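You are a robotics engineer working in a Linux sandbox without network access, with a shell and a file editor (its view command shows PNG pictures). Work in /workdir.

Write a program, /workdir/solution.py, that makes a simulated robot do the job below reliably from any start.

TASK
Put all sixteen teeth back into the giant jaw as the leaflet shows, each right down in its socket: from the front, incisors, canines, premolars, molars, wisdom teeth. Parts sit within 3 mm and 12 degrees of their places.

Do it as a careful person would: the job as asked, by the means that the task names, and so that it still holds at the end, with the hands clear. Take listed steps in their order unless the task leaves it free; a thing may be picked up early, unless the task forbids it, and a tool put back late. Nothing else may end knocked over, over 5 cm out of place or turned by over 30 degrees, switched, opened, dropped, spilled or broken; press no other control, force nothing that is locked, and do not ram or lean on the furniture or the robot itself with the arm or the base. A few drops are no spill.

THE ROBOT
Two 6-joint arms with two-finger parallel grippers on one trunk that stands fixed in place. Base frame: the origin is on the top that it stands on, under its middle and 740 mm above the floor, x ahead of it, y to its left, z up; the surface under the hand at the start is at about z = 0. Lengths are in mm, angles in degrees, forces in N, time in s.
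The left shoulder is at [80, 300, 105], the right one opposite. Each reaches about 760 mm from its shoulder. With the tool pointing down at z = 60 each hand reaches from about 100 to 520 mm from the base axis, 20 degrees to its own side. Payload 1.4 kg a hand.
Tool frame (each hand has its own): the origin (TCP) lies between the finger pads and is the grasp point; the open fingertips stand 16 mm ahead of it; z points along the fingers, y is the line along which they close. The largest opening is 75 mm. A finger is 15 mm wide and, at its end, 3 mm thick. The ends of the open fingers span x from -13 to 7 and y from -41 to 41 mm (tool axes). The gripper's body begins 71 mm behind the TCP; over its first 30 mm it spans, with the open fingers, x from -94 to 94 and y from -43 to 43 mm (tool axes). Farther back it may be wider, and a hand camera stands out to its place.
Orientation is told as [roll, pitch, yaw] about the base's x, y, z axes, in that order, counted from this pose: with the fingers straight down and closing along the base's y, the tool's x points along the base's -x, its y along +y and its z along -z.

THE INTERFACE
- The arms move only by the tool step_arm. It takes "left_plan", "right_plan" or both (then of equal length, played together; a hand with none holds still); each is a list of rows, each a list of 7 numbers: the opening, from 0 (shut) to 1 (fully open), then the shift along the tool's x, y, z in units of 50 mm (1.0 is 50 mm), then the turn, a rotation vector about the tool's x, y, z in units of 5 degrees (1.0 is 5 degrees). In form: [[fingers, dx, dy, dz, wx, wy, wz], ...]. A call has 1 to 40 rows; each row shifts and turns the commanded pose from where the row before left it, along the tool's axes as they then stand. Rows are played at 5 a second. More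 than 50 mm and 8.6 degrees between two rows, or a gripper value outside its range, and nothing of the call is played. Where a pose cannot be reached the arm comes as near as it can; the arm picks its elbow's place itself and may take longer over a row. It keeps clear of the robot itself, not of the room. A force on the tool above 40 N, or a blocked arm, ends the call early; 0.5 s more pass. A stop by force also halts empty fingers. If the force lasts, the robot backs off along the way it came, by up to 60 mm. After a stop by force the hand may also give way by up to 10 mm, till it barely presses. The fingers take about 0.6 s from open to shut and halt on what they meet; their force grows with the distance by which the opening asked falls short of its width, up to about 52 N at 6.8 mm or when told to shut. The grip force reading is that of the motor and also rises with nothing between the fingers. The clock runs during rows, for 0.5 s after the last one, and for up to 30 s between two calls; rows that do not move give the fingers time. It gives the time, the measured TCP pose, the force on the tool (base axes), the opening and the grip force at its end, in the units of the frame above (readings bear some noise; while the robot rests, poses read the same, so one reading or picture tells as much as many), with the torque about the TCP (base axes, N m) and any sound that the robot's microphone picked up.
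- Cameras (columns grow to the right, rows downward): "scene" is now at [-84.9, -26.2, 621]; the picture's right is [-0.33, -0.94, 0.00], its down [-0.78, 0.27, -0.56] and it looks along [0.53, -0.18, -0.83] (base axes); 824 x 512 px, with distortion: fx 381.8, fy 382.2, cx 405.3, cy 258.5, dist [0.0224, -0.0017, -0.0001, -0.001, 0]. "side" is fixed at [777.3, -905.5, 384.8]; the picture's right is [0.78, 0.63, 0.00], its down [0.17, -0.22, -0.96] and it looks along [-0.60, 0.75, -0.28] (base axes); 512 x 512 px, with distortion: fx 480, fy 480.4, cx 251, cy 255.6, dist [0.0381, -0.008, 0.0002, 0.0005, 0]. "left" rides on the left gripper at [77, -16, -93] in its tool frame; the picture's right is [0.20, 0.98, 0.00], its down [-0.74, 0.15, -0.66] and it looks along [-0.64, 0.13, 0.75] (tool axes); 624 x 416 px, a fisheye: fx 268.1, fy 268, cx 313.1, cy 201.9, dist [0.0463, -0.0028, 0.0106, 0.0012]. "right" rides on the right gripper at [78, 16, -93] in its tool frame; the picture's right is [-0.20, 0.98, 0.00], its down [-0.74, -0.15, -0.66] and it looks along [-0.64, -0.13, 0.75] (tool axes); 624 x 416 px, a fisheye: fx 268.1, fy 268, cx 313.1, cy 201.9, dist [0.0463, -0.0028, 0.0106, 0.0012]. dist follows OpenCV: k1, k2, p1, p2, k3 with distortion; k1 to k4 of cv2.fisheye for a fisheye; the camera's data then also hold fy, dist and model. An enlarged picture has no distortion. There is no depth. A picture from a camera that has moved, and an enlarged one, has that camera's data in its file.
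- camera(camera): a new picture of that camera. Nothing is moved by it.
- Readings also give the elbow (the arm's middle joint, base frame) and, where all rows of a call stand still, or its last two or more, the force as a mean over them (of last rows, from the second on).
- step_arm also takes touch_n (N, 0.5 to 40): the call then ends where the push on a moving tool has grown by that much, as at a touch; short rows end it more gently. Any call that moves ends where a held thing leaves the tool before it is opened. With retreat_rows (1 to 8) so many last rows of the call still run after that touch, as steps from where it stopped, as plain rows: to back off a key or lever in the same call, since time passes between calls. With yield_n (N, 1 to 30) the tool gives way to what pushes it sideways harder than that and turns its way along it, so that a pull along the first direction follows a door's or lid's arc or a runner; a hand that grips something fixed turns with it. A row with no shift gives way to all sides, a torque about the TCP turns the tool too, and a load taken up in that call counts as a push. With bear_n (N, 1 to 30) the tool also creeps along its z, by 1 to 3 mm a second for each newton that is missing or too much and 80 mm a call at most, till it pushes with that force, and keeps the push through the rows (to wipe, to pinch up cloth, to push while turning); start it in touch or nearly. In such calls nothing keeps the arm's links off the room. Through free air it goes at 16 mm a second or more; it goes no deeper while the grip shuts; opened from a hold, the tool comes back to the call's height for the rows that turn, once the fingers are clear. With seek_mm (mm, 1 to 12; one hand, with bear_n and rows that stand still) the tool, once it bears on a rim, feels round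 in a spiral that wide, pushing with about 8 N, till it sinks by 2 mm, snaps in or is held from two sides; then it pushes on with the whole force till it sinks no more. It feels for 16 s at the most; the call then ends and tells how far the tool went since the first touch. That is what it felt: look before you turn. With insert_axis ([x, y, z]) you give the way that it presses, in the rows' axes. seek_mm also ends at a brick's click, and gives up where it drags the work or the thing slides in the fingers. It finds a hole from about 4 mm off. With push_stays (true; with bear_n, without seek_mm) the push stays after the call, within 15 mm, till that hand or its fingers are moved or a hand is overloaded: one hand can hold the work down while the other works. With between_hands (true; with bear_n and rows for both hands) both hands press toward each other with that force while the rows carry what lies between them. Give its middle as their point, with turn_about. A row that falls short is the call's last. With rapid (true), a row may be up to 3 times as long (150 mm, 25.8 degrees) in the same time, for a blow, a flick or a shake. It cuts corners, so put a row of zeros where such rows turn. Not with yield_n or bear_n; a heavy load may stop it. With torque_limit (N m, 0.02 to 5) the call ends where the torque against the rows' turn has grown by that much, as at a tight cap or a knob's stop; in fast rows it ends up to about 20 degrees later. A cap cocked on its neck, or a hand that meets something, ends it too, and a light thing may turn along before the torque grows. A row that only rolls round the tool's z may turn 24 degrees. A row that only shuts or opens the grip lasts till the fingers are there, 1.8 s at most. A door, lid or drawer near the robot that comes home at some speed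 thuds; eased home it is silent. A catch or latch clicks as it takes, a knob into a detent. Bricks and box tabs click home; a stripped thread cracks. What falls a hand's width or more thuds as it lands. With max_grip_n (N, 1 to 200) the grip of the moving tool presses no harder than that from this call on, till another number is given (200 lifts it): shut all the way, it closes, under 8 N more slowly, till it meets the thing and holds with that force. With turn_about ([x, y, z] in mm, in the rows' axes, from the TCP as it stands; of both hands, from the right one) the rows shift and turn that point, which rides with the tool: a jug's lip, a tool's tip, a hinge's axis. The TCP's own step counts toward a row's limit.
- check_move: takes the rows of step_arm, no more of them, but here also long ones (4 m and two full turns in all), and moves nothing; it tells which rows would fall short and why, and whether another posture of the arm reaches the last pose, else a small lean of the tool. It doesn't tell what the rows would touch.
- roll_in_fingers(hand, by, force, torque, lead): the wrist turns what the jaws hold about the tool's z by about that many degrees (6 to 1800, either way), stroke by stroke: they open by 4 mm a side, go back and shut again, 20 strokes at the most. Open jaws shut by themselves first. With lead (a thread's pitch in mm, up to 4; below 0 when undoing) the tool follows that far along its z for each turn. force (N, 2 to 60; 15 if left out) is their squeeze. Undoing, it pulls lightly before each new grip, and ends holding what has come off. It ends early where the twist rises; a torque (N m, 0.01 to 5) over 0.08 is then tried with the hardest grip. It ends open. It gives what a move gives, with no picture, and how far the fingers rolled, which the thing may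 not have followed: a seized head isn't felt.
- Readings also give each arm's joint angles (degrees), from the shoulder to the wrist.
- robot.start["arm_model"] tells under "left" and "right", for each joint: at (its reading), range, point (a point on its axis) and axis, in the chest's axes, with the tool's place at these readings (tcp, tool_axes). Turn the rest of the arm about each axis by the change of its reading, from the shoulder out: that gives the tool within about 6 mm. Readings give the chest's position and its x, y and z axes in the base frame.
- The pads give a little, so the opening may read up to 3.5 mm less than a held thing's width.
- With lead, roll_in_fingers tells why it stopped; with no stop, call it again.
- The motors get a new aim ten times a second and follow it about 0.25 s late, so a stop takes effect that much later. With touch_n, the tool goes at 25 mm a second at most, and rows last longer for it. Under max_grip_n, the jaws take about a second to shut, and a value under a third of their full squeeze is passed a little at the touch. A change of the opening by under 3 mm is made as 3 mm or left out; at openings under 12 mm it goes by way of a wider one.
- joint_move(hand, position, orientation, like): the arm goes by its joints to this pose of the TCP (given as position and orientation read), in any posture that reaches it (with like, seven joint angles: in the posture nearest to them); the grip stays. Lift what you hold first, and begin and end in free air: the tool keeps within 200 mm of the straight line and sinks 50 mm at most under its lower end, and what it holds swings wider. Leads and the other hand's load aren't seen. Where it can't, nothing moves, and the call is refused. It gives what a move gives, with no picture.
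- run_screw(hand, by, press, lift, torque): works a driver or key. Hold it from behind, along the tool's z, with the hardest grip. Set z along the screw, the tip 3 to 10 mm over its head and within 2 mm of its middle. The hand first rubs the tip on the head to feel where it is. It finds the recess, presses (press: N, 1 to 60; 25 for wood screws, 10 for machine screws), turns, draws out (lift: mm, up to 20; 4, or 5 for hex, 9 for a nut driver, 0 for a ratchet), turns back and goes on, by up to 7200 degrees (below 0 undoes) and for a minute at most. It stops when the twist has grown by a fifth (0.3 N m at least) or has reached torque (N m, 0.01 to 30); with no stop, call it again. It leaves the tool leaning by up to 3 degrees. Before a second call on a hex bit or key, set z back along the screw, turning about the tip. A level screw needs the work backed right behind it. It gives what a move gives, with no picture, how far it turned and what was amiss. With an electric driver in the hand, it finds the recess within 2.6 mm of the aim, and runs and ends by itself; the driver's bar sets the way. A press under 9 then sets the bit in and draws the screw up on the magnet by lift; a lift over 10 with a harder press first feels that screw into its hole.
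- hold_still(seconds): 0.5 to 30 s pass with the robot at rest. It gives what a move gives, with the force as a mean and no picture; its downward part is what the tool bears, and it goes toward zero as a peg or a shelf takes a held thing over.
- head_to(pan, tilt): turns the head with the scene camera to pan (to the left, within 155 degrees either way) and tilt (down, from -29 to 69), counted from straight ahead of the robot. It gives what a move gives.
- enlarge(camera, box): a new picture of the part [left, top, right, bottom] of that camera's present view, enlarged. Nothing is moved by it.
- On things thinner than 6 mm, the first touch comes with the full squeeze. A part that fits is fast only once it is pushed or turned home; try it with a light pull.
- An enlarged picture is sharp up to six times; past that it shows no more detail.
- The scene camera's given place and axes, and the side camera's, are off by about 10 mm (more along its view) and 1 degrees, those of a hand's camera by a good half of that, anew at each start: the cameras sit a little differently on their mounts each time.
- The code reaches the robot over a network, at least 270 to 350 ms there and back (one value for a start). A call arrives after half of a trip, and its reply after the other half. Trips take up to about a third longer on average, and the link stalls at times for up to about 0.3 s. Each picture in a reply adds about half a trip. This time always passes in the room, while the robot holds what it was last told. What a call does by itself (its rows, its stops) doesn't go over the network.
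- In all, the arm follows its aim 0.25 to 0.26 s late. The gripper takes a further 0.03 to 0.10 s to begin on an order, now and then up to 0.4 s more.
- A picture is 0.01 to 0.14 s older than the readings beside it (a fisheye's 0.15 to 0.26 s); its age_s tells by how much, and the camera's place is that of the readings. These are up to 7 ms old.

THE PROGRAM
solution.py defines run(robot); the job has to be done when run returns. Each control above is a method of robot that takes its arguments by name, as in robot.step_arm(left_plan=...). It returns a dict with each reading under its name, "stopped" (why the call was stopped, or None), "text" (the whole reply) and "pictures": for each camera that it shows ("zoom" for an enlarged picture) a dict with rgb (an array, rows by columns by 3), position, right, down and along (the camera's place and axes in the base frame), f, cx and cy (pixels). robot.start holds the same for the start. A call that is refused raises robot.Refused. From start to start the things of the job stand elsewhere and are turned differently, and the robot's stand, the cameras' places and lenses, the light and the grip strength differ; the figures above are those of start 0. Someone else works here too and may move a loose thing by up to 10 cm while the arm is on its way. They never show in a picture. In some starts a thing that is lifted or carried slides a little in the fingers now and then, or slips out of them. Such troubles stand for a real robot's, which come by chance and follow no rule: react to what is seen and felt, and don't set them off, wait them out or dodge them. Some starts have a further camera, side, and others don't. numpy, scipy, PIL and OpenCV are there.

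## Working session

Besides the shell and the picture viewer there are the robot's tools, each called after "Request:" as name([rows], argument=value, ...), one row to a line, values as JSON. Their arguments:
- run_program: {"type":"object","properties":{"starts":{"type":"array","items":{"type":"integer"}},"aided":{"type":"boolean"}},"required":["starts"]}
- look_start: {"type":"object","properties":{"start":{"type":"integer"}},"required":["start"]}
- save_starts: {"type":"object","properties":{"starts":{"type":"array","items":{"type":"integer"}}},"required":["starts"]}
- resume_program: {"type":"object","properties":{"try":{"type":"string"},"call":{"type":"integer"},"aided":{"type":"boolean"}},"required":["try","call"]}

Start 0 reads:
time_s: 0.0
left_position: [397.9, 296.4, 112.6]
left_orientation: [-0.3, 1.0, 0.1]
left_wrist_force: [-0.5, -0.1, 0.0]
left_moment: [-0.01, 0.0, -0.01]
left_grip_width: 75.0
left_grasp_force: 0.0
left_joint angles: [0.4, 25.6, 0.0, 76.2, 79.3, 89.7, 0.5]
left_elbow: [194.0, 299.2, 343.0]
right_position: [200.4, -625.7, 118.1]
right_orientation: [-1.0, -0.2, -0.2]
right_wrist_force: [-0.5, 0.6, -0.8]
right_moment: [-0.03, -0.01, -0.03]
right_grip_width: 75.0
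right_grasp_force: 0.2
right_joint angles: [-60.3, 21.8, 0.0, 80.1, 77.1, 90.3, -60.2]
right_elbow: [117.8, -402.0, 350.0]
chest position: [-0.1, 0.1, 105.0]
chest axes: [[1.0, 0.0, 0.0], [0.0, 1.0, 0.0], [0.0, 0.0, 1.0]]
head pan, tilt: [-19.3, 55.9]
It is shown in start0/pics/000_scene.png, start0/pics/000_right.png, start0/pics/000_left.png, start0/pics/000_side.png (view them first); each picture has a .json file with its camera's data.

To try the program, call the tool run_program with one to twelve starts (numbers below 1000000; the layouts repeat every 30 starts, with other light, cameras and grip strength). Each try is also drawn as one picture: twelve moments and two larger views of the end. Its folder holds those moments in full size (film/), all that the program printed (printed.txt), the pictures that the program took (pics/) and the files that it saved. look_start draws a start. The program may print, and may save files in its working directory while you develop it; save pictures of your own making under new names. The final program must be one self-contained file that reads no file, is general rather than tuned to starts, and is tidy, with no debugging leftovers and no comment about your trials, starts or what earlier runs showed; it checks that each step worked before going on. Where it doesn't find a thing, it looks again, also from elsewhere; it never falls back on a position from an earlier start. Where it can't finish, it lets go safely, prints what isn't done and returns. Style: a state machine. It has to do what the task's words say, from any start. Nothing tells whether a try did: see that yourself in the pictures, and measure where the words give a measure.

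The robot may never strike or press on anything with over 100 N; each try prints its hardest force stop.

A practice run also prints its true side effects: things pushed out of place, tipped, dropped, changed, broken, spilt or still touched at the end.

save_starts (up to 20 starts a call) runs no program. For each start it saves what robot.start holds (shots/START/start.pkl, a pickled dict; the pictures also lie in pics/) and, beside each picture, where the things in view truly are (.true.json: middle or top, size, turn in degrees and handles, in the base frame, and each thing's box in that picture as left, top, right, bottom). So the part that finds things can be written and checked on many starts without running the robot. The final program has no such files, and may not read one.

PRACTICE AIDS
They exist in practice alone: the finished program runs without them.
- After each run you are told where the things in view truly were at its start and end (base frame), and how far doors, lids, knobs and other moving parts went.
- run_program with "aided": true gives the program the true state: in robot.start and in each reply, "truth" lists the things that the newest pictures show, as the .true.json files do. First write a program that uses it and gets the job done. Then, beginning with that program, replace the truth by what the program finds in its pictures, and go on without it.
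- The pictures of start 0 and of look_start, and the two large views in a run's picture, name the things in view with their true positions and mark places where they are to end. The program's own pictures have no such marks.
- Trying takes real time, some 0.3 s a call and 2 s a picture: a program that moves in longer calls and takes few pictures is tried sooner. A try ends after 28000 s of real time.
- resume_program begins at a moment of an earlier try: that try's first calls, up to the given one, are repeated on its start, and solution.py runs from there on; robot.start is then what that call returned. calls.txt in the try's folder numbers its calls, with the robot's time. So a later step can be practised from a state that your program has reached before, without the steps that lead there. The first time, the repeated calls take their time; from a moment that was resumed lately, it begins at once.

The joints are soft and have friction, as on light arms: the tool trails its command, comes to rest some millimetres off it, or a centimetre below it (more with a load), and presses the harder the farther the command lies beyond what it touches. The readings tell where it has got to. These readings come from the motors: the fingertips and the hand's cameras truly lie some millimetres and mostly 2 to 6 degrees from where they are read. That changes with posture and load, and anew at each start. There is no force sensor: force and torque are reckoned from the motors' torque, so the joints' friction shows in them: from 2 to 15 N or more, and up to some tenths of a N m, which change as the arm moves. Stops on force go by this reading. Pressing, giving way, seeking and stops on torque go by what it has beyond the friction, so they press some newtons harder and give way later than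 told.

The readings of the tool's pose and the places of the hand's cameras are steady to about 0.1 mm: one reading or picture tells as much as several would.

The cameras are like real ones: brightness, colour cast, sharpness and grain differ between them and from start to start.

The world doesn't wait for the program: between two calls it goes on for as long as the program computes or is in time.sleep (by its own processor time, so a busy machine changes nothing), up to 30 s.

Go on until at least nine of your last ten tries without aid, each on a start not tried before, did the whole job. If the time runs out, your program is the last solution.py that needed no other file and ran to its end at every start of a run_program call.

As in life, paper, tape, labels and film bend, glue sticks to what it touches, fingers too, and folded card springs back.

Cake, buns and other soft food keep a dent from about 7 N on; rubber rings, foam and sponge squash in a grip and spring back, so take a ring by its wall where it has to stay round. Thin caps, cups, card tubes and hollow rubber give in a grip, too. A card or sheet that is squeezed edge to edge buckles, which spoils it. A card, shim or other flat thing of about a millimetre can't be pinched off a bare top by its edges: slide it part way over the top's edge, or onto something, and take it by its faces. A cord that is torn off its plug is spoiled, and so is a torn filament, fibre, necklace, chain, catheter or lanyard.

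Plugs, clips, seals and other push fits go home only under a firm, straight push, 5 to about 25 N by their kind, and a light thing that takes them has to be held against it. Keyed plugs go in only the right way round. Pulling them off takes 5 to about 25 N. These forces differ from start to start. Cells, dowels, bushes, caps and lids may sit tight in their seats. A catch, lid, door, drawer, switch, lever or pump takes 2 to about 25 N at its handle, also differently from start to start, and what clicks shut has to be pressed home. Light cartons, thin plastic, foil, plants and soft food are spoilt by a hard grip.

```bash
cd /workdir; ls -laR . | head -50; cat start0/pics/*.json; nproc; free -g; python3 -V
```

```text
.:
total 16
drwxr-xr-x  4 agent agent 4096 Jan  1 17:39 .
drwxr-xr-x 22 root  root  4096 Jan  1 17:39 ..
drwxr-xr-x  2 agent agent 4096 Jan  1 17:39 pics
drwxr-xr-x  3 agent agent 4096 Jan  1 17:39 start0

./pics:
total 8
drwxr-xr-x 2 agent agent 4096 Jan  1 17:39 .
drwxr-xr-x 4 agent agent 4096 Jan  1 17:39 ..

./start0:
total 12
drwxr-xr-x 3 agent agent 4096 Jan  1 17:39 .
drwxr-xr-x 4 agent agent 4096 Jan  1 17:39 ..
drwxr-xr-x 2 agent agent 4096 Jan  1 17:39 pics

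./start0/pics:
total 1640
drwxr-xr-x 2 agent agent   4096 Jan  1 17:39 .
drwxr-xr-x 3 agent agent   4096 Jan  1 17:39 ..
-rw-r--r-- 1 agent agent    271 Jan  1  1970 000_left.json
-rw-r--r-- 1 agent agent 391757 Jan  1  1970 000_left.png
-rw-r--r-- 1 agent agent    272 Jan  1  1970 000_right.json
-rw-r--r-- 1 agent agent 272862 Jan  1  1970 000_right.png
-rw-r--r-- 1 agent agent    274 Jan  1  1970 000_scene.json
-rw-r--r-- 1 agent agent 572137 Jan  1  1970 000_scene.png
-rw-r--r-- 1 agent agent    270 Jan  1  1970 000_side.json
-rw-r--r-- 1 agent agent 411671 Jan  1  1970 000_side.png
{"position": [321.2, 280.3, 207.0], "right": [-0.2036, 0.979, -0.0016], "down": [0.7495, 0.1569, 0.6431], "along": [0.6299, 0.1297, -0.7658], "f": 268.1, "cx": 313.1, "cy": 201.9, "fy": 268.0, "dist": [0.0463, -0.0028, 0.0106, 0.0012], "model": "fisheye", "age_s": 0.221}{"position": [123.0, -607.9, 211.4], "right": [0.2067, 0.9783, -0.0168], "down": [0.7352, -0.144, 0.6624], "along": [0.6456, -0.1492, -0.749], "f": 268.1, "cx": 313.1, "cy": 201.9, "fy": 268.0, "dist": [0.0463, -0.0028, 0.0106, 0.0012], "model": "fisheye", "age_s": 0.182}{"position": [-84.9, -26.2, 621.0], "right": [-0.3298, -0.944, 0.0], "down": [-0.7819, 0.2732, -0.5603], "along": [0.5289, -0.1848, -0.8283], "f": 381.8, "cx": 405.3, "cy": 258.5, "fy": 382.2, "dist": [0.0224, -0.0017, -0.0001, -0.001, 0], "model": "radial", "age_s": 0.024}{"position": [777.3, -905.5, 384.8], "right": [0.7777, 0.6287, 0.0], "down": [0.1747, -0.2162, -0.9606], "along": [-0.6039, 0.747, -0.278], "f": 480.0, "cx": 251.0, "cy": 255.6, "fy": 480.4, "dist": [0.0381, -0.008, 0.0002, 0.0005, 0], "model": "radial", "age_s": 0.058}2
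               total        used        free      shared  buff/cache   available
Mem:               3           0           3           0           0           3
Swap:              0           0           0
Python 3.13.15
```

View /workdir/start0/pics/000_scene.png

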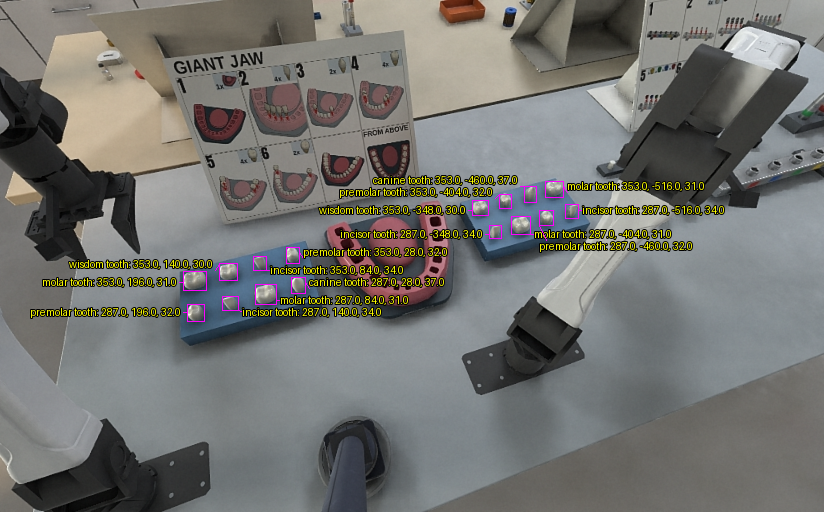

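View /workdir/start0/pics/000_right.png

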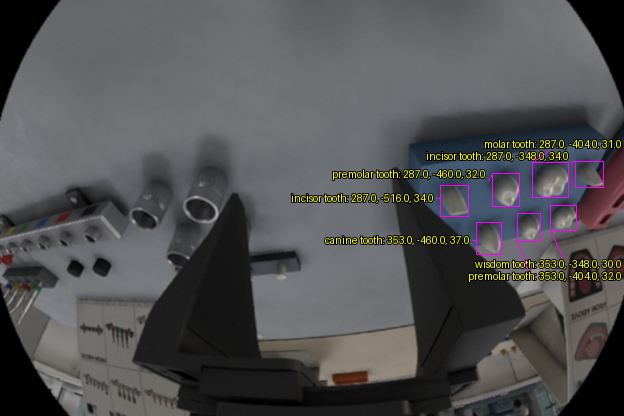

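View /workdir/start0/pics/000_left.png

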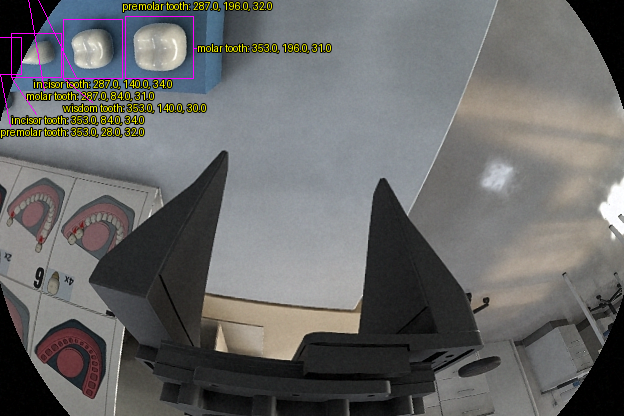

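View /workdir/start0/pics/000_side.png

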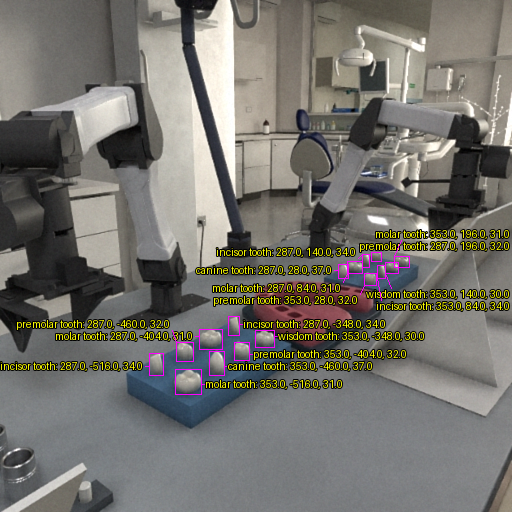

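Request:
save_starts(starts=[0,1,2,3,4,5,6,7,8,9,10,11,12,13,14,15,16,17,18,19])

```text
shots/0: start.pkl, pics/000_scene.true.json, pics/000_right.true.json, pics/000_left.true.json, pics/000_side.true.json
shots/1: start.pkl, pics/000_scene.true.json, pics/000_right.true.json, pics/000_left.true.json, pics/000_side.true.json
shots/2: start.pkl, pics/000_scene.true.json, pics/000_right.true.json, pics/000_left.true.json, pics/000_side.true.json
shots/3: start.pkl, pics/000_scene.true.json, pics/000_right.true.json, pics/000_left.true.json, pics/000_side.true.json
shots/4: start.pkl, pics/000_scene.true.json, pics/000_right.true.json, pics/000_left.true.json, pics/000_side.true.json
shots/5: start.pkl, pics/000_scene.true.json, pics/000_right.true.json, pics/000_left.true.json, pics/000_side.true.json
shots/6: start.pkl, pics/000_scene.true.json, pics/000_right.true.json, pics/000_left.true.json, pics/000_side.true.json
shots/7: start.pkl, pics/000_scene.true.json, pics/000_right.true.json, pics/000_left.true.json, pics/000_side.true.json
shots/8: start.pkl, pics/000_scene.true.json, pics/000_right.true.json, pics/000_left.true.json, pics/000_side.true.json
shots/9: start.pkl, pics/000_scene.true.json, pics/000_right.true.json, pics/000_left.true.json, pics/000_side.true.json
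shots/10: start.pkl, pics/000_scene.true.json, pics/000_right.true.json, pics/000_left.true.json, pics/000_side.true.json
shots/11: start.pkl, pics/000_scene.true.json, pics/000_right.true.json, pics/000_left.true.json, pics/000_side.true.json
shots/12: start.pkl, pics/000_scene.true.json, pics/000_right.true.json, pics/000_left.true.json, pics/000_side.true.json
shots/13: start.pkl, pics/000_scene.true.json, pics/000_right.true.json, pics/000_left.true.json, pics/000_side.true.json
shots/14: start.pkl, pics/000_scene.true.json, pics/000_right.true.json, pics/000_left.true.json, pics/000_side.true.json
shots/15: start.pkl, pics/000_scene.true.json, pics/000_right.true.json, pics/000_left.true.json, pics/000_side.true.json
shots/16: start.pkl, pics/000_scene.true.json, pics/000_right.true.json, pics/000_left.true.json, pics/000_side.true.json
shots/17: start.pkl, pics/000_scene.true.json, pics/000_right.true.json, pics/000_left.true.json, pics/000_side.true.json
shots/18: start.pkl, pics/000_scene.true.json, pics/000_right.true.json, pics/000_left.true.json, pics/000_side.true.json
shots/19: start.pkl, pics/000_scene.true.json, pics/000_right.true.json, pics/000_left.true.json, pics/000_side.true.json
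```

Request:
look_start(start=1)

```text
time_s: 0.0
left_position: [398.9, 295.8, 113.4]
left_orientation: [-0.4, 0.7, 0.0]
left_wrist_force: [-0.7, 0.4, 0.6]
left_moment: [-0.01, -0.04, 0.02]
left_grip_width: 75.0
left_grasp_force: 0.0
left_joint angles: [0.4, 25.6, 0.0, 75.9, 79.2, 89.6, 0.5]
left_elbow: [194.1, 298.9, 343.1]
right_position: [198.6, -626.4, 118.1]
right_orientation: [-1.2, 0.4, -0.2]
right_wrist_force: [-0.1, 0.5, 0.6]
right_moment: [-0.02, -0.01, -0.01]
right_grip_width: 75.0
right_grasp_force: 0.1
right_joint angles: [-60.4, 21.8, 0.0, 80.2, 77.1, 90.9, -60.2]
right_elbow: [118.2, -403.0, 350.1]
chest position: [0.1, 0.2, 105.1]
chest axes: [[1.0, 0.0, 0.0], [0.0, 1.0, 0.0], [0.0, 0.0, 1.0]]
head pan, tilt: [-22.8, 46.9]
pictures: runs/002_start1/pics/000_scene.png, runs/002_start1/pics/000_right.png, runs/002_start1/pics/000_left.png, runs/002_start1/pics/000_side.png
```

```bash
cd /workdir; ls -R shots/0 runs; cat shots/0/pics/000_scene.true.json; python3 -c "
import pickle
d=pickle.load(open('shots/0/start.pkl','rb'))
for k,v in d.items():
    if k=='pictures':
        for c,p in v.items(): print(c,{a:(b if a!='rgb' else b.shape) for a,b in p.items()})
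    else: print(k,repr(v))
"; pip list 2>/dev/null
```

```text
runs:
002_start1

runs/002_start1:
pics

runs/002_start1/pics:
000_left.json
000_left.png
000_right.json
000_right.png
000_scene.json
000_scene.png
000_side.json
000_side.png

shots/0:
pics
start.pkl

shots/0/pics:
000_left.json
000_left.png
000_left.true.json
000_right.json
000_right.png
000_right.true.json
000_scene.json
000_scene.png
000_scene.true.json
000_side.json
000_side.png
000_side.true.json
{"time_s": 0.0, "things": [{"name": "premolar tooth", "centre": [287.0, 196.0, 32.0], "size": [21.0, 24.0, 50.0], "yaw": -90.0, "tilt": 0, "foot_top_z": [7.0, 57.0], "box": [187, 304, 204, 321]}, {"name": "incisor tooth", "centre": [287.0, 140.0, 34.0], "size": [17.0, 17.0, 54.0], "yaw": -90.0, "tilt": 0, "foot_top_z": [7.0, 61.0], "box": [222, 296, 238, 310]}, {"name": "molar tooth", "centre": [287.0, 84.0, 31.0], "size": [33.0, 30.0, 48.0], "yaw": -90.0, "tilt": 0, "foot_top_z": [7.0, 55.0], "box": [255, 284, 276, 304]}, {"name": "canine tooth", "centre": [287.0, 28.0, 37.0], "size": [20.0, 22.0, 59.0], "yaw": -90.0, "tilt": 0, "foot_top_z": [7.0, 66.0], "box": [291, 277, 305, 293]}, {"name": "molar tooth", "centre": [353.0, 196.0, 31.0], "size": [33.0, 30.0, 48.0], "yaw": -90.0, "tilt": 0, "foot_top_z": [7.0, 55.0], "box": [183, 271, 206, 290]}, {"name": "wisdom tooth", "centre": [353.0, 140.0, 30.0], "size": [28.0, 27.0, 46.0], "yaw": -90.0, "tilt": 0, "foot_top_z": [7.0, 53.0], "box": [219, 263, 237, 280]}, {"name": "incisor tooth", "centre": [353.0, 84.0, 34.0], "size": [17.0, 17.0, 54.0], "yaw": -90.0, "tilt": 0, "foot_top_z": [7.0, 61.0], "box": [253, 256, 266, 270]}, {"name": "premolar tooth", "centre": [353.0, 28.0, 32.0], "size": [21.0, 24.0, 50.0], "yaw": -90.0, "tilt": 0, "foot_top_z": [7.0, 57.0],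 "box": [286, 247, 299, 263]}, {"name": "incisor tooth", "centre": [287.0, -348.0, 34.0], "size": [17.0, 17.0, 54.0], "yaw": -90.0, "tilt": 0, "foot_top_z": [7.0, 61.0], "box": [489, 225, 501, 238]}, {"name": "molar tooth", "centre": [287.0, -404.0, 31.0], "size": [33.0, 30.0, 48.0], "yaw": -90.0, "tilt": 0, "foot_top_z": [7.0, 55.0], "box": [511, 216, 530, 234]}, {"name": "premolar tooth", "centre": [287.0, -460.0, 32.0], "size": [21.0, 24.0, 50.0], "yaw": -90.0, "tilt": 0, "foot_top_z": [7.0, 57.0], "box": [539, 210, 553, 225]}, {"name": "incisor tooth", "centre": [287.0, -516.0, 34.0], "size": [17.0, 17.0, 54.0], "yaw": -90.0, "tilt": 0, "foot_top_z": [7.0, 61.0], "box": [565, 204, 578, 218]}, {"name": "wisdom tooth", "centre": [353.0, -348.0, 30.0], "size": [28.0, 27.0, 46.0], "yaw": -90.0, "tilt": 0, "foot_top_z": [7.0, 53.0], "box": [472, 200, 488, 215]}, {"name": "premolar tooth", "centre": [353.0, -404.0, 32.0], "size": [21.0, 24.0, 50.0], "yaw": -90.0, "tilt": 0, "foot_top_z": [7.0, 57.0], "box": [499, 194, 511, 208]}, {"name": "canine tooth", "centre": [353.0, -460.0, 37.0], "size": [20.0, 22.0, 59.0], "yaw": -90.0, "tilt": 0, "foot_top_z": [7.0, 66.0], "box": [524, 186, 536, 202]}, {"name": "molar tooth", "centre": [353.0, -516.0, 31.0], "size": [33.0, 30.0, 48.0], "yaw": -90.0, "tilt": 0, "foot_top_z": [7.0, 55.0], "box": [545, 181, 563, 197]}]}stopped None
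text 'time_s: 0.0\nleft_position: [397.9, 296.4, 112.6]\nleft_orientation: [-0.3, 1.0, 0.1]\nleft_wrist_force: [-0.5, -0.1, 0.0]\nleft_moment: [-0.01, 0.0, -0.01]\nleft_grip_width: 75.0\nleft_grasp_force: 0.0\nleft_joint angles: [0.4, 25.6, 0.0, 76.2, 79.3, 89.7, 0.5]\nleft_elbow: [194.0, 299.2, 343.0]\nright_position: [200.4, -625.7, 118.1]\nright_orientation: [-1.0, -0.2, -0.2]\nright_wrist_force: [-0.5, 0.6, -0.8]\nright_moment: [-0.03, -0.01, -0.03]\nright_grip_width: 75.0\nright_grasp_force: 0.2\nright_joint angles: [-60.3, 21.8, 0.0, 80.1, 77.1, 90.3, -60.2]\nright_elbow: [117.8, -402.0, 350.0]\nchest position: [-0.1, 0.1, 105.0]\nchest axes: [[1.0, 0.0, 0.0], [0.0, 1.0, 0.0], [0.0, 0.0, 1.0]]\nhead pan, tilt: [-19.3, 55.9]'
time_s 0.0
left_position [397.9, 296.4, 112.6]
left_orientation [-0.3, 1.0, 0.1]
left_wrist_force [-0.5, -0.1, 0.0]
left_moment [-0.01, 0.0, -0.01]
left_grip_width 75.0
left_grasp_force 0.0
left_joint angles [0.4, 25.6, 0.0, 76.2, 79.3, 89.7, 0.5]
left_elbow [194.0, 299.2, 343.0]
right_position [200.4, -625.7, 118.1]
right_orientation [-1.0, -0.2, -0.2]
right_wrist_force [-0.5, 0.6, -0.8]
right_moment [-0.03, -0.01, -0.03]
right_grip_width 75.0
right_grasp_force 0.2
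right_joint angles [-60.3, 21.8, 0.0, 80.1, 77.1, 90.3, -60.2]
right_elbow [117.8, -402.0, 350.0]
chest position [-0.1, 0.1, 105.0]
chest axes [[1.0, 0.0, 0.0], [0.0, 1.0, 0.0], [0.0, 0.0, 1.0]]
head pan, tilt [-19.3, 55.9]
scene {'position': array([-84.9, -26.2, 621. ]), 'right': array([-0.3298, -0.944 ,  0.    ]), 'down': array([-0.7819,  0.2732, -0.5603]), 'along': array([ 0.5289, -0.1848, -0.8283]), 'f': 381.8, 'cx': 405.3, 'cy': 258.5, 'fy': 382.2, 'dist': array([ 0.0224, -0.0017, -0.0001, -0.001 ,  0.    ]), 'model': 'radial', 'age_s': 0.024, 'rgb': (512, 824, 3)}
right {'position': array([ 123. , -607.9,  211.4]), 'right': array([ 0.2067,  0.9783, -0.0168]), 'down': array([ 0.7352, -0.144 ,  0.6624]), 'along': array([ 0.6456, -0.1492, -0.749 ]), 'f': 268.1, 'cx': 313.1, 'cy': 201.9, 'fy': 268.0, 'dist': array([ 0.0463, -0.0028,  0.0106,  0.0012]), 'model': 'fisheye', 'age_s': 0.182, 'rgb': (416, 624, 3)}
left {'position': array([321.2, 280.3, 207. ]), 'right': array([-0.2036,  0.979 , -0.0016]), 'down': array([0.7495, 0.1569, 0.6431]), 'along': array([ 0.6299,  0.1297, -0.7658]), 'f': 268.1, 'cx': 313.1, 'cy': 201.9, 'fy': 268.0, 'dist': array([ 0.0463, -0.0028,  0.0106,  0.0012]), 'model': 'fisheye', 'age_s': 0.221, 'rgb': (416, 624, 3)}
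side {'position': array([ 777.3, -905.5,  384.8]), 'right': array([0.7777, 0.6287, 0.    ]), 'down': array([ 0.1747, -0.2162, -0.9606]), 'along': array([-0.6039,  0.747 , -0.278 ]), 'f': 480.0, 'cx': 251.0, 'cy': 255.6, 'fy': 480.4, 'dist': array([ 0.0381, -0.008 ,  0.0002,  0.0005,  0.    ]), 'model': 'radial', 'age_s': 0.058, 'rgb': (512, 512, 3)}
arm_model {'left': {'at': [0.4, 25.57, 0.0, 76.18, 79.26, 89.67, 0.46], 'range': [[-148.0, 173.0], [-88.0, 118.0], [0.0, 0.0], [2.0, 175.0], [-88.0, 88.0], [2.0, 178.0], [-118.0, 118.0]], 'point': [[60.0, 300.0, -40.9], [80.0, 299.8, 0.0], [80.0, 299.8, 0.0], [193.9, 299.0, 238.2], [446.0, 297.3, 247.1], [484.2, 297.1, 172.4], [444.1, 297.1, 137.8]], 'axis': [[0.0, 0.0, -1.0], [0.0069, 1.0, 0.0], [0.0, 0.0, 0.0], [0.0069, 1.0, 0.0], [0.0069, 1.0, 0.0], [0.9998, -0.0069, -0.0176], [0.0176, 0.0056, 0.9998]], 'slides': [False, False, False, False, False, False, False], 'tcp': [397.8, 296.3, 7.6], 'tool_axes': [[-0.9998, -0.0012, 0.0176], [-0.0013, 1.0, -0.0056], [-0.0176, -0.0056, -0.9998]]}, 'right': {'at': [-60.33, 21.78, 0.0, 80.11, 77.1, 90.33, -60.17], 'range': [[-148.0, 173.0], [-88.0, 118.0], [0.0, 0.0], [2.0, 175.0], [-88.0, 88.0], [2.0, 178.0], [-118.0, 118.0]], 'point': [[60.0, -300.0, -40.9], [69.9, -317.4, 0.0], [69.9, -317.4, 0.0], [118.4, -402.5, 245.2], [243.2, -621.5, 253.4], [263.3, -657.0, 180.2], [243.9, -623.3, 144.2]], 'axis': [[0.0, 0.0, 1.0], [0.8689, 0.4949, 0.0], [0.0, 0.0, 0.0], [0.8689, 0.4949, 0.0], [0.8689, 0.4949, 0.0], [-0.4949, 0.8688, -0.0176], [0.0037, -0.0182, -0.9998]], 'slides': [False, False, False, False, False, False, False], 'tcp': [200.4, -625.6, 13.0], 'tool_axes': [[-1.0, 0.0029, -0.0037], [0.0029, 0.9998, -0.0182], [0.0037, -0.0182, -0.9998]]}}
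```

View /workdir/runs/002_start1/pics/000_scene.png

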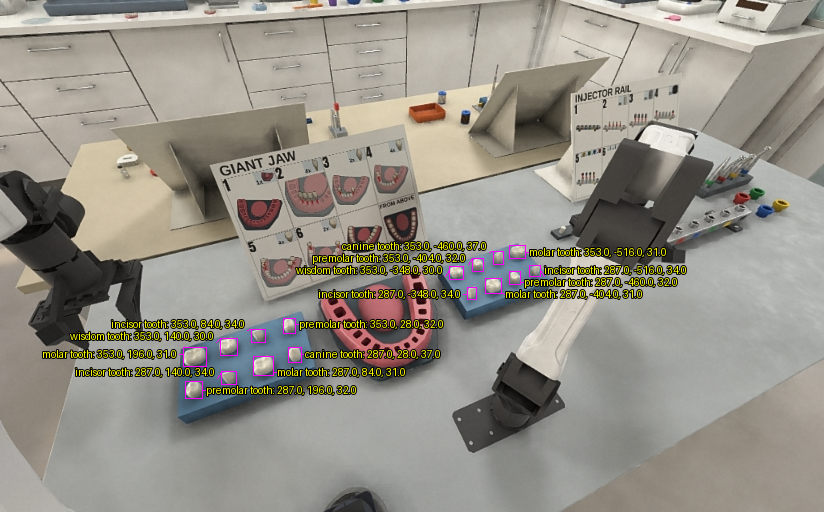

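Request:
save_starts(starts=[20,21,22,23,24,25,26,27,28,29])

```text
shots/20: start.pkl, pics/000_scene.true.json, pics/000_right.true.json, pics/000_left.true.json, pics/000_side.true.json
shots/21: start.pkl, pics/000_scene.true.json, pics/000_right.true.json, pics/000_left.true.json, pics/000_side.true.json
shots/22: start.pkl, pics/000_scene.true.json, pics/000_right.true.json, pics/000_left.true.json, pics/000_side.true.json
shots/23: start.pkl, pics/000_scene.true.json, pics/000_right.true.json, pics/000_left.true.json, pics/000_side.true.json
shots/24: start.pkl, pics/000_scene.true.json, pics/000_right.true.json, pics/000_left.true.json, pics/000_side.true.json
shots/25: start.pkl, pics/000_scene.true.json, pics/000_right.true.json, pics/000_left.true.json, pics/000_side.true.json
shots/26: start.pkl, pics/000_scene.true.json, pics/000_right.true.json, pics/000_left.true.json, pics/000_side.true.json
shots/27: start.pkl, pics/000_scene.true.json, pics/000_right.true.json, pics/000_left.true.json, pics/000_side.true.json
shots/28: start.pkl, pics/000_scene.true.json, pics/000_right.true.json, pics/000_left.true.json, pics/000_side.true.json
shots/29: start.pkl, pics/000_scene.true.json, pics/000_right.true.json, pics/000_left.true.json, pics/000_side.true.json
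```

```bash
cd /workdir; python3 -c "
import json,pickle
for s in range(30):
    t=json.load(open(f'shots/{s}/pics/000_scene.true.json'))['things']
    d=pickle.load(open(f'shots/{s}/start.pkl','rb'))
    print(s,len(t),list(d['pictures']),d['head pan, tilt'],d['left_position'],d['right_position'],d['chest position'])
    print('   ',[(x['name'][:3],x['centre'][0],x['centre'][1],x['yaw']) for x in t][:16:3])
"; python3 -m pip list 2>/dev/null; python3 -c "import cv2,scipy,numpy,PIL;print(cv2.__version__,scipy.__version__,numpy.__version__,PIL.__version__)"; python3 -c "import matplotlib"; which gcc g++
```

```text
0 16 ['scene', 'right', 'left', 'side'] [-19.3, 55.9] [397.9, 296.4, 112.6] [200.4, -625.7, 118.1] [-0.1, 0.1, 105.0]
    [('pre', 287.0, 196.0, -90.0), ('can', 287.0, 28.0, -90.0), ('inc', 353.0, 84.0, -90.0), ('mol', 287.0, -404.0, -90.0), ('wis', 353.0, -348.0, -90.0), ('mol', 353.0, -516.0, -90.0)]
1 16 ['scene', 'right', 'left', 'side'] [-22.8, 46.9] [398.9, 295.8, 113.4] [198.6, -626.4, 118.1] [0.1, 0.2, 105.1]
    [('pre', 287.0, 196.0, -90.0), ('can', 287.0, 28.0, -90.0), ('inc', 353.0, 84.0, -90.0), ('mol', 287.0, -404.0, -90.0), ('wis', 353.0, -348.0, -90.0), ('mol', 353.0, -516.0, -90.0)]
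2 16 ['scene', 'right', 'left', 'side'] [-21.0, 57.1] [398.8, 296.5, 109.1] [199.7, -626.3, 118.6] [-0.1, -0.1, 105.0]
    [('pre', 287.0, 196.0, -90.0), ('can', 287.0, 28.0, -90.0), ('inc', 353.0, 84.0, -90.0), ('mol', 287.0, -404.0, -90.0), ('wis', 353.0, -348.0, -90.0), ('mol', 353.0, -516.0, -90.0)]
3 16 ['scene', 'right', 'left', 'side'] [-13.9, 57.2] [398.1, 296.2, 112.5] [200.4, -625.6, 117.8] [0.0, -0.1, 105.1]
    [('pre', 287.0, 196.0, -90.0), ('can', 287.0, 28.0, -90.0), ('inc', 353.0, 84.0, -90.0), ('mol', 287.0, -404.0, -90.0), ('wis', 353.0, -348.0, -90.0), ('mol', 353.0, -516.0, -90.0)]
4 16 ['scene', 'right', 'left', 'side'] [-15.5, 60.3] [397.0, 296.3, 112.7] [199.1, -626.4, 117.8] [-0.1, -0.0, 105.1]
    [('pre', 287.0, 196.0, -90.0), ('can', 287.0, 28.0, -90.0), ('inc', 353.0, 84.0, -90.0), ('mol', 287.0, -404.0, -90.0), ('wis', 353.0, -348.0, -90.0), ('mol', 353.0, -516.0, -90.0)]
5 16 ['scene', 'right', 'left', 'side'] [-15.2, 58.4] [396.2, 296.1, 117.3] [199.6, -625.8, 118.1] [-0.1, 0.0, 105.0]
    [('pre', 287.0, 196.0, -90.0), ('can', 287.0, 28.0, -90.0), ('inc', 353.0, 84.0, -90.0), ('mol', 287.0, -404.0, -90.0), ('wis', 353.0, -348.0, -90.0), ('mol', 353.0, -516.0, -90.0)]
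6 16 ['scene', 'right', 'left', 'side'] [-16.9, 53.0] [393.7, 296.4, 124.7] [398.2, -296.9, 126.2] [0.0, 0.1, 105.1]
    [('pre', 287.0, 196.0, -90.0), ('can', 287.0, 28.0, -90.0), ('inc', 353.0, 84.0, -90.0), ('mol', 287.0, -404.0, -90.0), ('wis', 353.0, -348.0, -90.0), ('mol', 353.0, -516.0, -90.0)]
7 16 ['scene', 'right', 'left', 'side'] [-23.4, 50.8] [397.5, 296.5, 129.4] [398.6, -296.0, 125.9] [0.1, 0.1, 105.0]
    [('pre', 287.0, 196.0, -90.0), ('can', 287.0, 28.0, -90.0), ('inc', 353.0, 84.0, -90.0), ('mol', 287.0, -404.0, -90.0), ('wis', 353.0, -348.0, -90.0), ('mol', 353.0, -516.0, -90.0)]
8 16 ['scene', 'right', 'left', 'side'] [-20.2, 48.2] [397.8, 296.3, 120.4] [398.0, -296.2, 126.3] [0.1, 0.1, 104.9]
    [('pre', 287.0, 196.0, -90.0), ('can', 287.0, 28.0, -90.0), ('inc', 353.0, 84.0, -90.0), ('mol', 287.0, -404.0, -90.0), ('wis', 353.0, -348.0, -90.0), ('mol', 353.0, -516.0, -90.0)]
9 16 ['scene', 'right', 'left', 'side'] [-27.4, 59.3] [398.3, 296.2, 112.0] [198.6, -626.4, 117.7] [-0.1, -0.0, 105.1]
    [('pre', 287.0, 196.0, -90.0), ('can', 287.0, 28.0, -90.0), ('inc', 353.0, 84.0, -90.0), ('mol', 287.0, -404.0, -90.0), ('wis', 353.0, -348.0, -90.0), ('mol', 353.0, -516.0, -90.0)]
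10 16 ['scene', 'right', 'left', 'side'] [-12.1, 58.0] [395.8, 296.2, 108.9] [198.2, -624.7, 119.2] [0.1, -0.0, 104.9]
    [('pre', 287.0, 196.0, -90.0), ('can', 287.0, 28.0, -90.0), ('inc', 353.0, 84.0, -90.0), ('mol', 287.0, -404.0, -90.0), ('wis', 353.0, -348.0, -90.0), ('mol', 353.0, -516.0, -90.0)]
11 16 ['scene', 'right', 'left', 'side'] [-12.8, 60.2] [398.2, 296.8, 113.0] [199.6, -626.0, 118.0] [-0.1, -0.3, 104.9]
    [('pre', 287.0, 196.0, -90.0), ('can', 287.0, 28.0, -90.0), ('inc', 353.0, 84.0, -90.0), ('mol', 287.0, -404.0, -90.0), ('wis', 353.0, -348.0, -90.0), ('mol', 353.0, -516.0, -90.0)]
12 16 ['scene', 'right', 'left', 'side'] [-25.5, 56.8] [398.4, 296.4, 109.4] [198.7, -625.5, 117.2] [0.2, -0.1, 104.8]
    [('pre', 287.0, 196.0, -90.0), ('can', 287.0, 28.0, -90.0), ('inc', 353.0, 84.0, -90.0), ('mol', 287.0, -404.0, -90.0), ('wis', 353.0, -348.0, -90.0), ('mol', 353.0, -516.0, -90.0)]
13 16 ['scene', 'right', 'left', 'side'] [-10.9, 54.5] [393.6, 296.5, 118.1] [395.1, -296.6, 124.0] [-0.2, 0.2, 105.1]
    [('pre', 287.0, 196.0, -90.0), ('can', 287.0, 28.0, -90.0), ('inc', 353.0, 84.0, -90.0), ('mol', 287.0, -404.0, -90.0), ('wis', 353.0, -348.0, -90.0), ('mol', 353.0, -516.0, -90.0)]
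14 16 ['scene', 'right', 'left', 'side'] [-6.3, 48.2] [396.8, 296.4, 112.2] [199.7, -626.7, 117.5] [-0.1, 0.1, 104.9]
    [('pre', 287.0, 196.0, -90.0), ('can', 287.0, 28.0, -90.0), ('inc', 353.0, 84.0, -90.0), ('mol', 287.0, -404.0, -90.0), ('wis', 353.0, -348.0, -90.0), ('mol', 353.0, -516.0, -90.0)]
15 16 ['scene', 'right', 'left', 'side'] [-5.0, 48.1] [396.5, 296.5, 119.6] [397.4, -296.0, 125.1] [-0.1, -0.1, 104.9]
    [('pre', 287.0, 196.0, -90.0), ('can', 287.0, 28.0, -90.0), ('inc', 353.0, 84.0, -90.0), ('mol', 287.0, -404.0, -90.0), ('wis', 353.0, -348.0, -90.0), ('mol', 353.0, -516.0, -90.0)]
16 16 ['scene', 'right', 'left', 'side'] [-4.1, 61.9] [397.6, 296.6, 108.3] [199.0, -624.6, 115.7] [0.1, -0.0, 105.0]
    [('pre', 287.0, 196.0, -90.0), ('can', 287.0, 28.0, -90.0), ('inc', 353.0, 84.0, -90.0), ('mol', 287.0, -404.0, -90.0), ('wis', 353.0, -348.0, -90.0), ('mol', 353.0, -516.0, -90.0)]
17 16 ['scene', 'right', 'left', 'side'] [-19.1, 58.3] [397.5, 296.2, 112.5] [200.8, -624.7, 117.5] [-0.2, 0.0, 105.1]
    [('pre', 287.0, 196.0, -90.0), ('can', 287.0, 28.0, -90.0), ('inc', 353.0, 84.0, -90.0), ('mol', 287.0, -404.0, -90.0), ('wis', 353.0, -348.0, -90.0), ('mol', 353.0, -516.0, -90.0)]
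18 16 ['scene', 'right', 'left', 'side'] [-22.2, 51.1] [398.1, 296.0, 112.8] [199.9, -626.6, 117.9] [0.0, -0.1, 105.2]
    [('pre', 287.0, 196.0, -90.0), ('can', 287.0, 28.0, -90.0), ('inc', 353.0, 84.0, -90.0), ('mol', 287.0, -404.0, -90.0), ('wis', 353.0, -348.0, -90.0), ('mol', 353.0, -516.0, -90.0)]
19 16 ['scene', 'right', 'left', 'side'] [-10.9, 50.4] [395.2, 296.6, 117.5] [199.9, -625.6, 117.4] [0.3, -0.0, 105.0]
    [('pre', 287.0, 196.0, -90.0), ('can', 287.0, 28.0, -90.0), ('inc', 353.0, 84.0, -90.0), ('mol', 287.0, -404.0, -90.0), ('wis', 353.0, -348.0, -90.0), ('mol', 353.0, -516.0, -90.0)]
20 16 ['scene', 'right', 'left', 'side'] [-10.5, 55.9] [396.8, 296.1, 112.2] [199.1, -626.8, 117.6] [-0.0, -0.1, 105.1]
    [('pre', 287.0, 196.0, -90.0), ('can', 287.0, 28.0, -90.0), ('inc', 353.0, 84.0, -90.0), ('mol', 287.0, -404.0, -90.0), ('wis', 353.0, -348.0, -90.0), ('mol', 353.0, -516.0, -90.0)]
21 16 ['scene', 'right', 'left', 'side'] [-24.3, 58.2] [394.0, 296.3, 115.9] [198.7, -625.2, 117.2] [-0.0, 0.0, 105.0]
    [('pre', 287.0, 196.0, -90.0), ('can', 287.0, 28.0, -90.0), ('inc', 353.0, 84.0, -90.0), ('mol', 287.0, -404.0, -90.0), ('wis', 353.0, -348.0, -90.0), ('mol', 353.0, -516.0, -90.0)]
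22 16 ['scene', 'right', 'left', 'side'] [-28.5, 63.4] [399.0, 296.6, 121.5] [397.8, -296.2, 125.5] [0.1, 0.0, 105.0]
    [('pre', 287.0, 196.0, -90.0), ('can', 287.0, 28.0, -90.0), ('inc', 353.0, 84.0, -90.0), ('mol', 287.0, -404.0, -90.0), ('wis', 353.0, -348.0, -90.0), ('mol', 353.0, -516.0, -90.0)]
23 16 ['scene', 'right', 'left', 'side'] [-13.9, 48.0] [397.7, 296.4, 112.4] [199.3, -625.8, 118.2] [0.1, 0.0, 104.9]
    [('pre', 287.0, 196.0, -90.0), ('can', 287.0, 28.0, -90.0), ('inc', 353.0, 84.0, -90.0), ('mol', 287.0, -404.0, -90.0), ('wis', 353.0, -348.0, -90.0), ('mol', 353.0, -516.0, -90.0)]
24 16 ['scene', 'right', 'left', 'side'] [-25.0, 50.1] [395.5, 295.9, 112.6] [200.1, -625.8, 117.7] [-0.1, -0.1, 105.0]
    [('pre', 287.0, 196.0, -90.0), ('can', 287.0, 28.0, -90.0), ('inc', 353.0, 84.0, -90.0), ('mol', 287.0, -404.0, -90.0), ('wis', 353.0, -348.0, -90.0), ('mol', 353.0, -516.0, -90.0)]
25 16 ['scene', 'right', 'left', 'side'] [-30.0, 57.9] [397.2, 296.2, 118.4] [394.8, -296.1, 125.0] [0.1, -0.1, 104.8]
    [('pre', 287.0, 196.0, -90.0), ('can', 287.0, 28.0, -90.0), ('inc', 353.0, 84.0, -90.0), ('mol', 287.0, -404.0, -90.0), ('wis', 353.0, -348.0, -90.0), ('mol', 353.0, -516.0, -90.0)]
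26 16 ['scene', 'right', 'left', 'side'] [-23.3, 49.2] [398.4, 296.0, 110.8] [199.4, -624.5, 116.8] [0.2, 0.0, 105.1]
    [('pre', 287.0, 196.0, -90.0), ('can', 287.0, 28.0, -90.0), ('inc', 353.0, 84.0, -90.0), ('mol', 287.0, -404.0, -90.0), ('wis', 353.0, -348.0, -90.0), ('mol', 353.0, -516.0, -90.0)]
27 16 ['scene', 'right', 'left', 'side'] [-13.6, 55.6] [392.9, 296.5, 115.2] [397.1, -296.5, 120.5] [-0.0, 0.2, 105.0]
    [('pre', 287.0, 196.0, -90.0), ('can', 287.0, 28.0, -90.0), ('inc', 353.0, 84.0, -90.0), ('mol', 287.0, -404.0, -90.0), ('wis', 353.0, -348.0, -90.0), ('mol', 353.0, -516.0, -90.0)]
28 16 ['scene', 'right', 'left', 'side'] [-16.8, 57.3] [392.3, 296.4, 114.6] [199.6, -625.2, 118.0] [0.0, 0.1, 105.1]
    [('pre', 287.0, 196.0, -90.0), ('can', 287.0, 28.0, -90.0), ('inc', 353.0, 84.0, -90.0), ('mol', 287.0, -404.0, -90.0), ('wis', 353.0, -348.0, -90.0), ('mol', 353.0, -516.0, -90.0)]
29 16 ['scene', 'right', 'left', 'side'] [-13.5, 55.6] [395.9, 296.4, 116.7] [199.2, -626.6, 117.9] [-0.1, -0.0, 105.1]
    [('pre', 287.0, 196.0, -90.0), ('can', 287.0, 28.0, -90.0), ('inc', 353.0, 84.0, -90.0), ('mol', 287.0, -404.0, -90.0), ('wis', 353.0, -348.0, -90.0), ('mol', 353.0, -516.0, -90.0)]
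4.12.0 1.16.1 2.3.5 12.3.0Traceback (most recent call last):
  File "<string>", line 1, in <module>
    import matplotlib
ModuleNotFoundError: No module named 'matplotlib'
which: no gcc in (/usr/local/sbin:/usr/local/bin:/usr/sbin:/usr/bin:/sbin:/bin)
which: no g++ in (/usr/local/sbin:/usr/local/bin:/usr/sbin:/usr/bin:/sbin:/bin)
```

```bash
cd /workdir; mkdir -p v; python3 -c "
import pickle,numpy as np,cv2
ims=[]
for s in range(30):
    d=pickle.load(open(f'shots/{s}/start.pkl','rb'))
    im=d['pictures']['scene']['rgb'][:,:,::-1].copy()
    im=cv2.resize(im,(618,384),interpolation=cv2.INTER_AREA)
    cv2.putText(im,str(s),(5,25),0,0.9,(0,255,255),2)
    ims.append(im)
for k in range(3):
    a=ims[k*12:(k+1)*12]
    while len(a)<12: a.append(a[0]*0)
    cv2.imwrite(f'v/sheet{k}.jpg',np.vstack([np.hstack(a[i*3:i*3+3]) for i in range(4)]))
"
```

```text
(no output)
```

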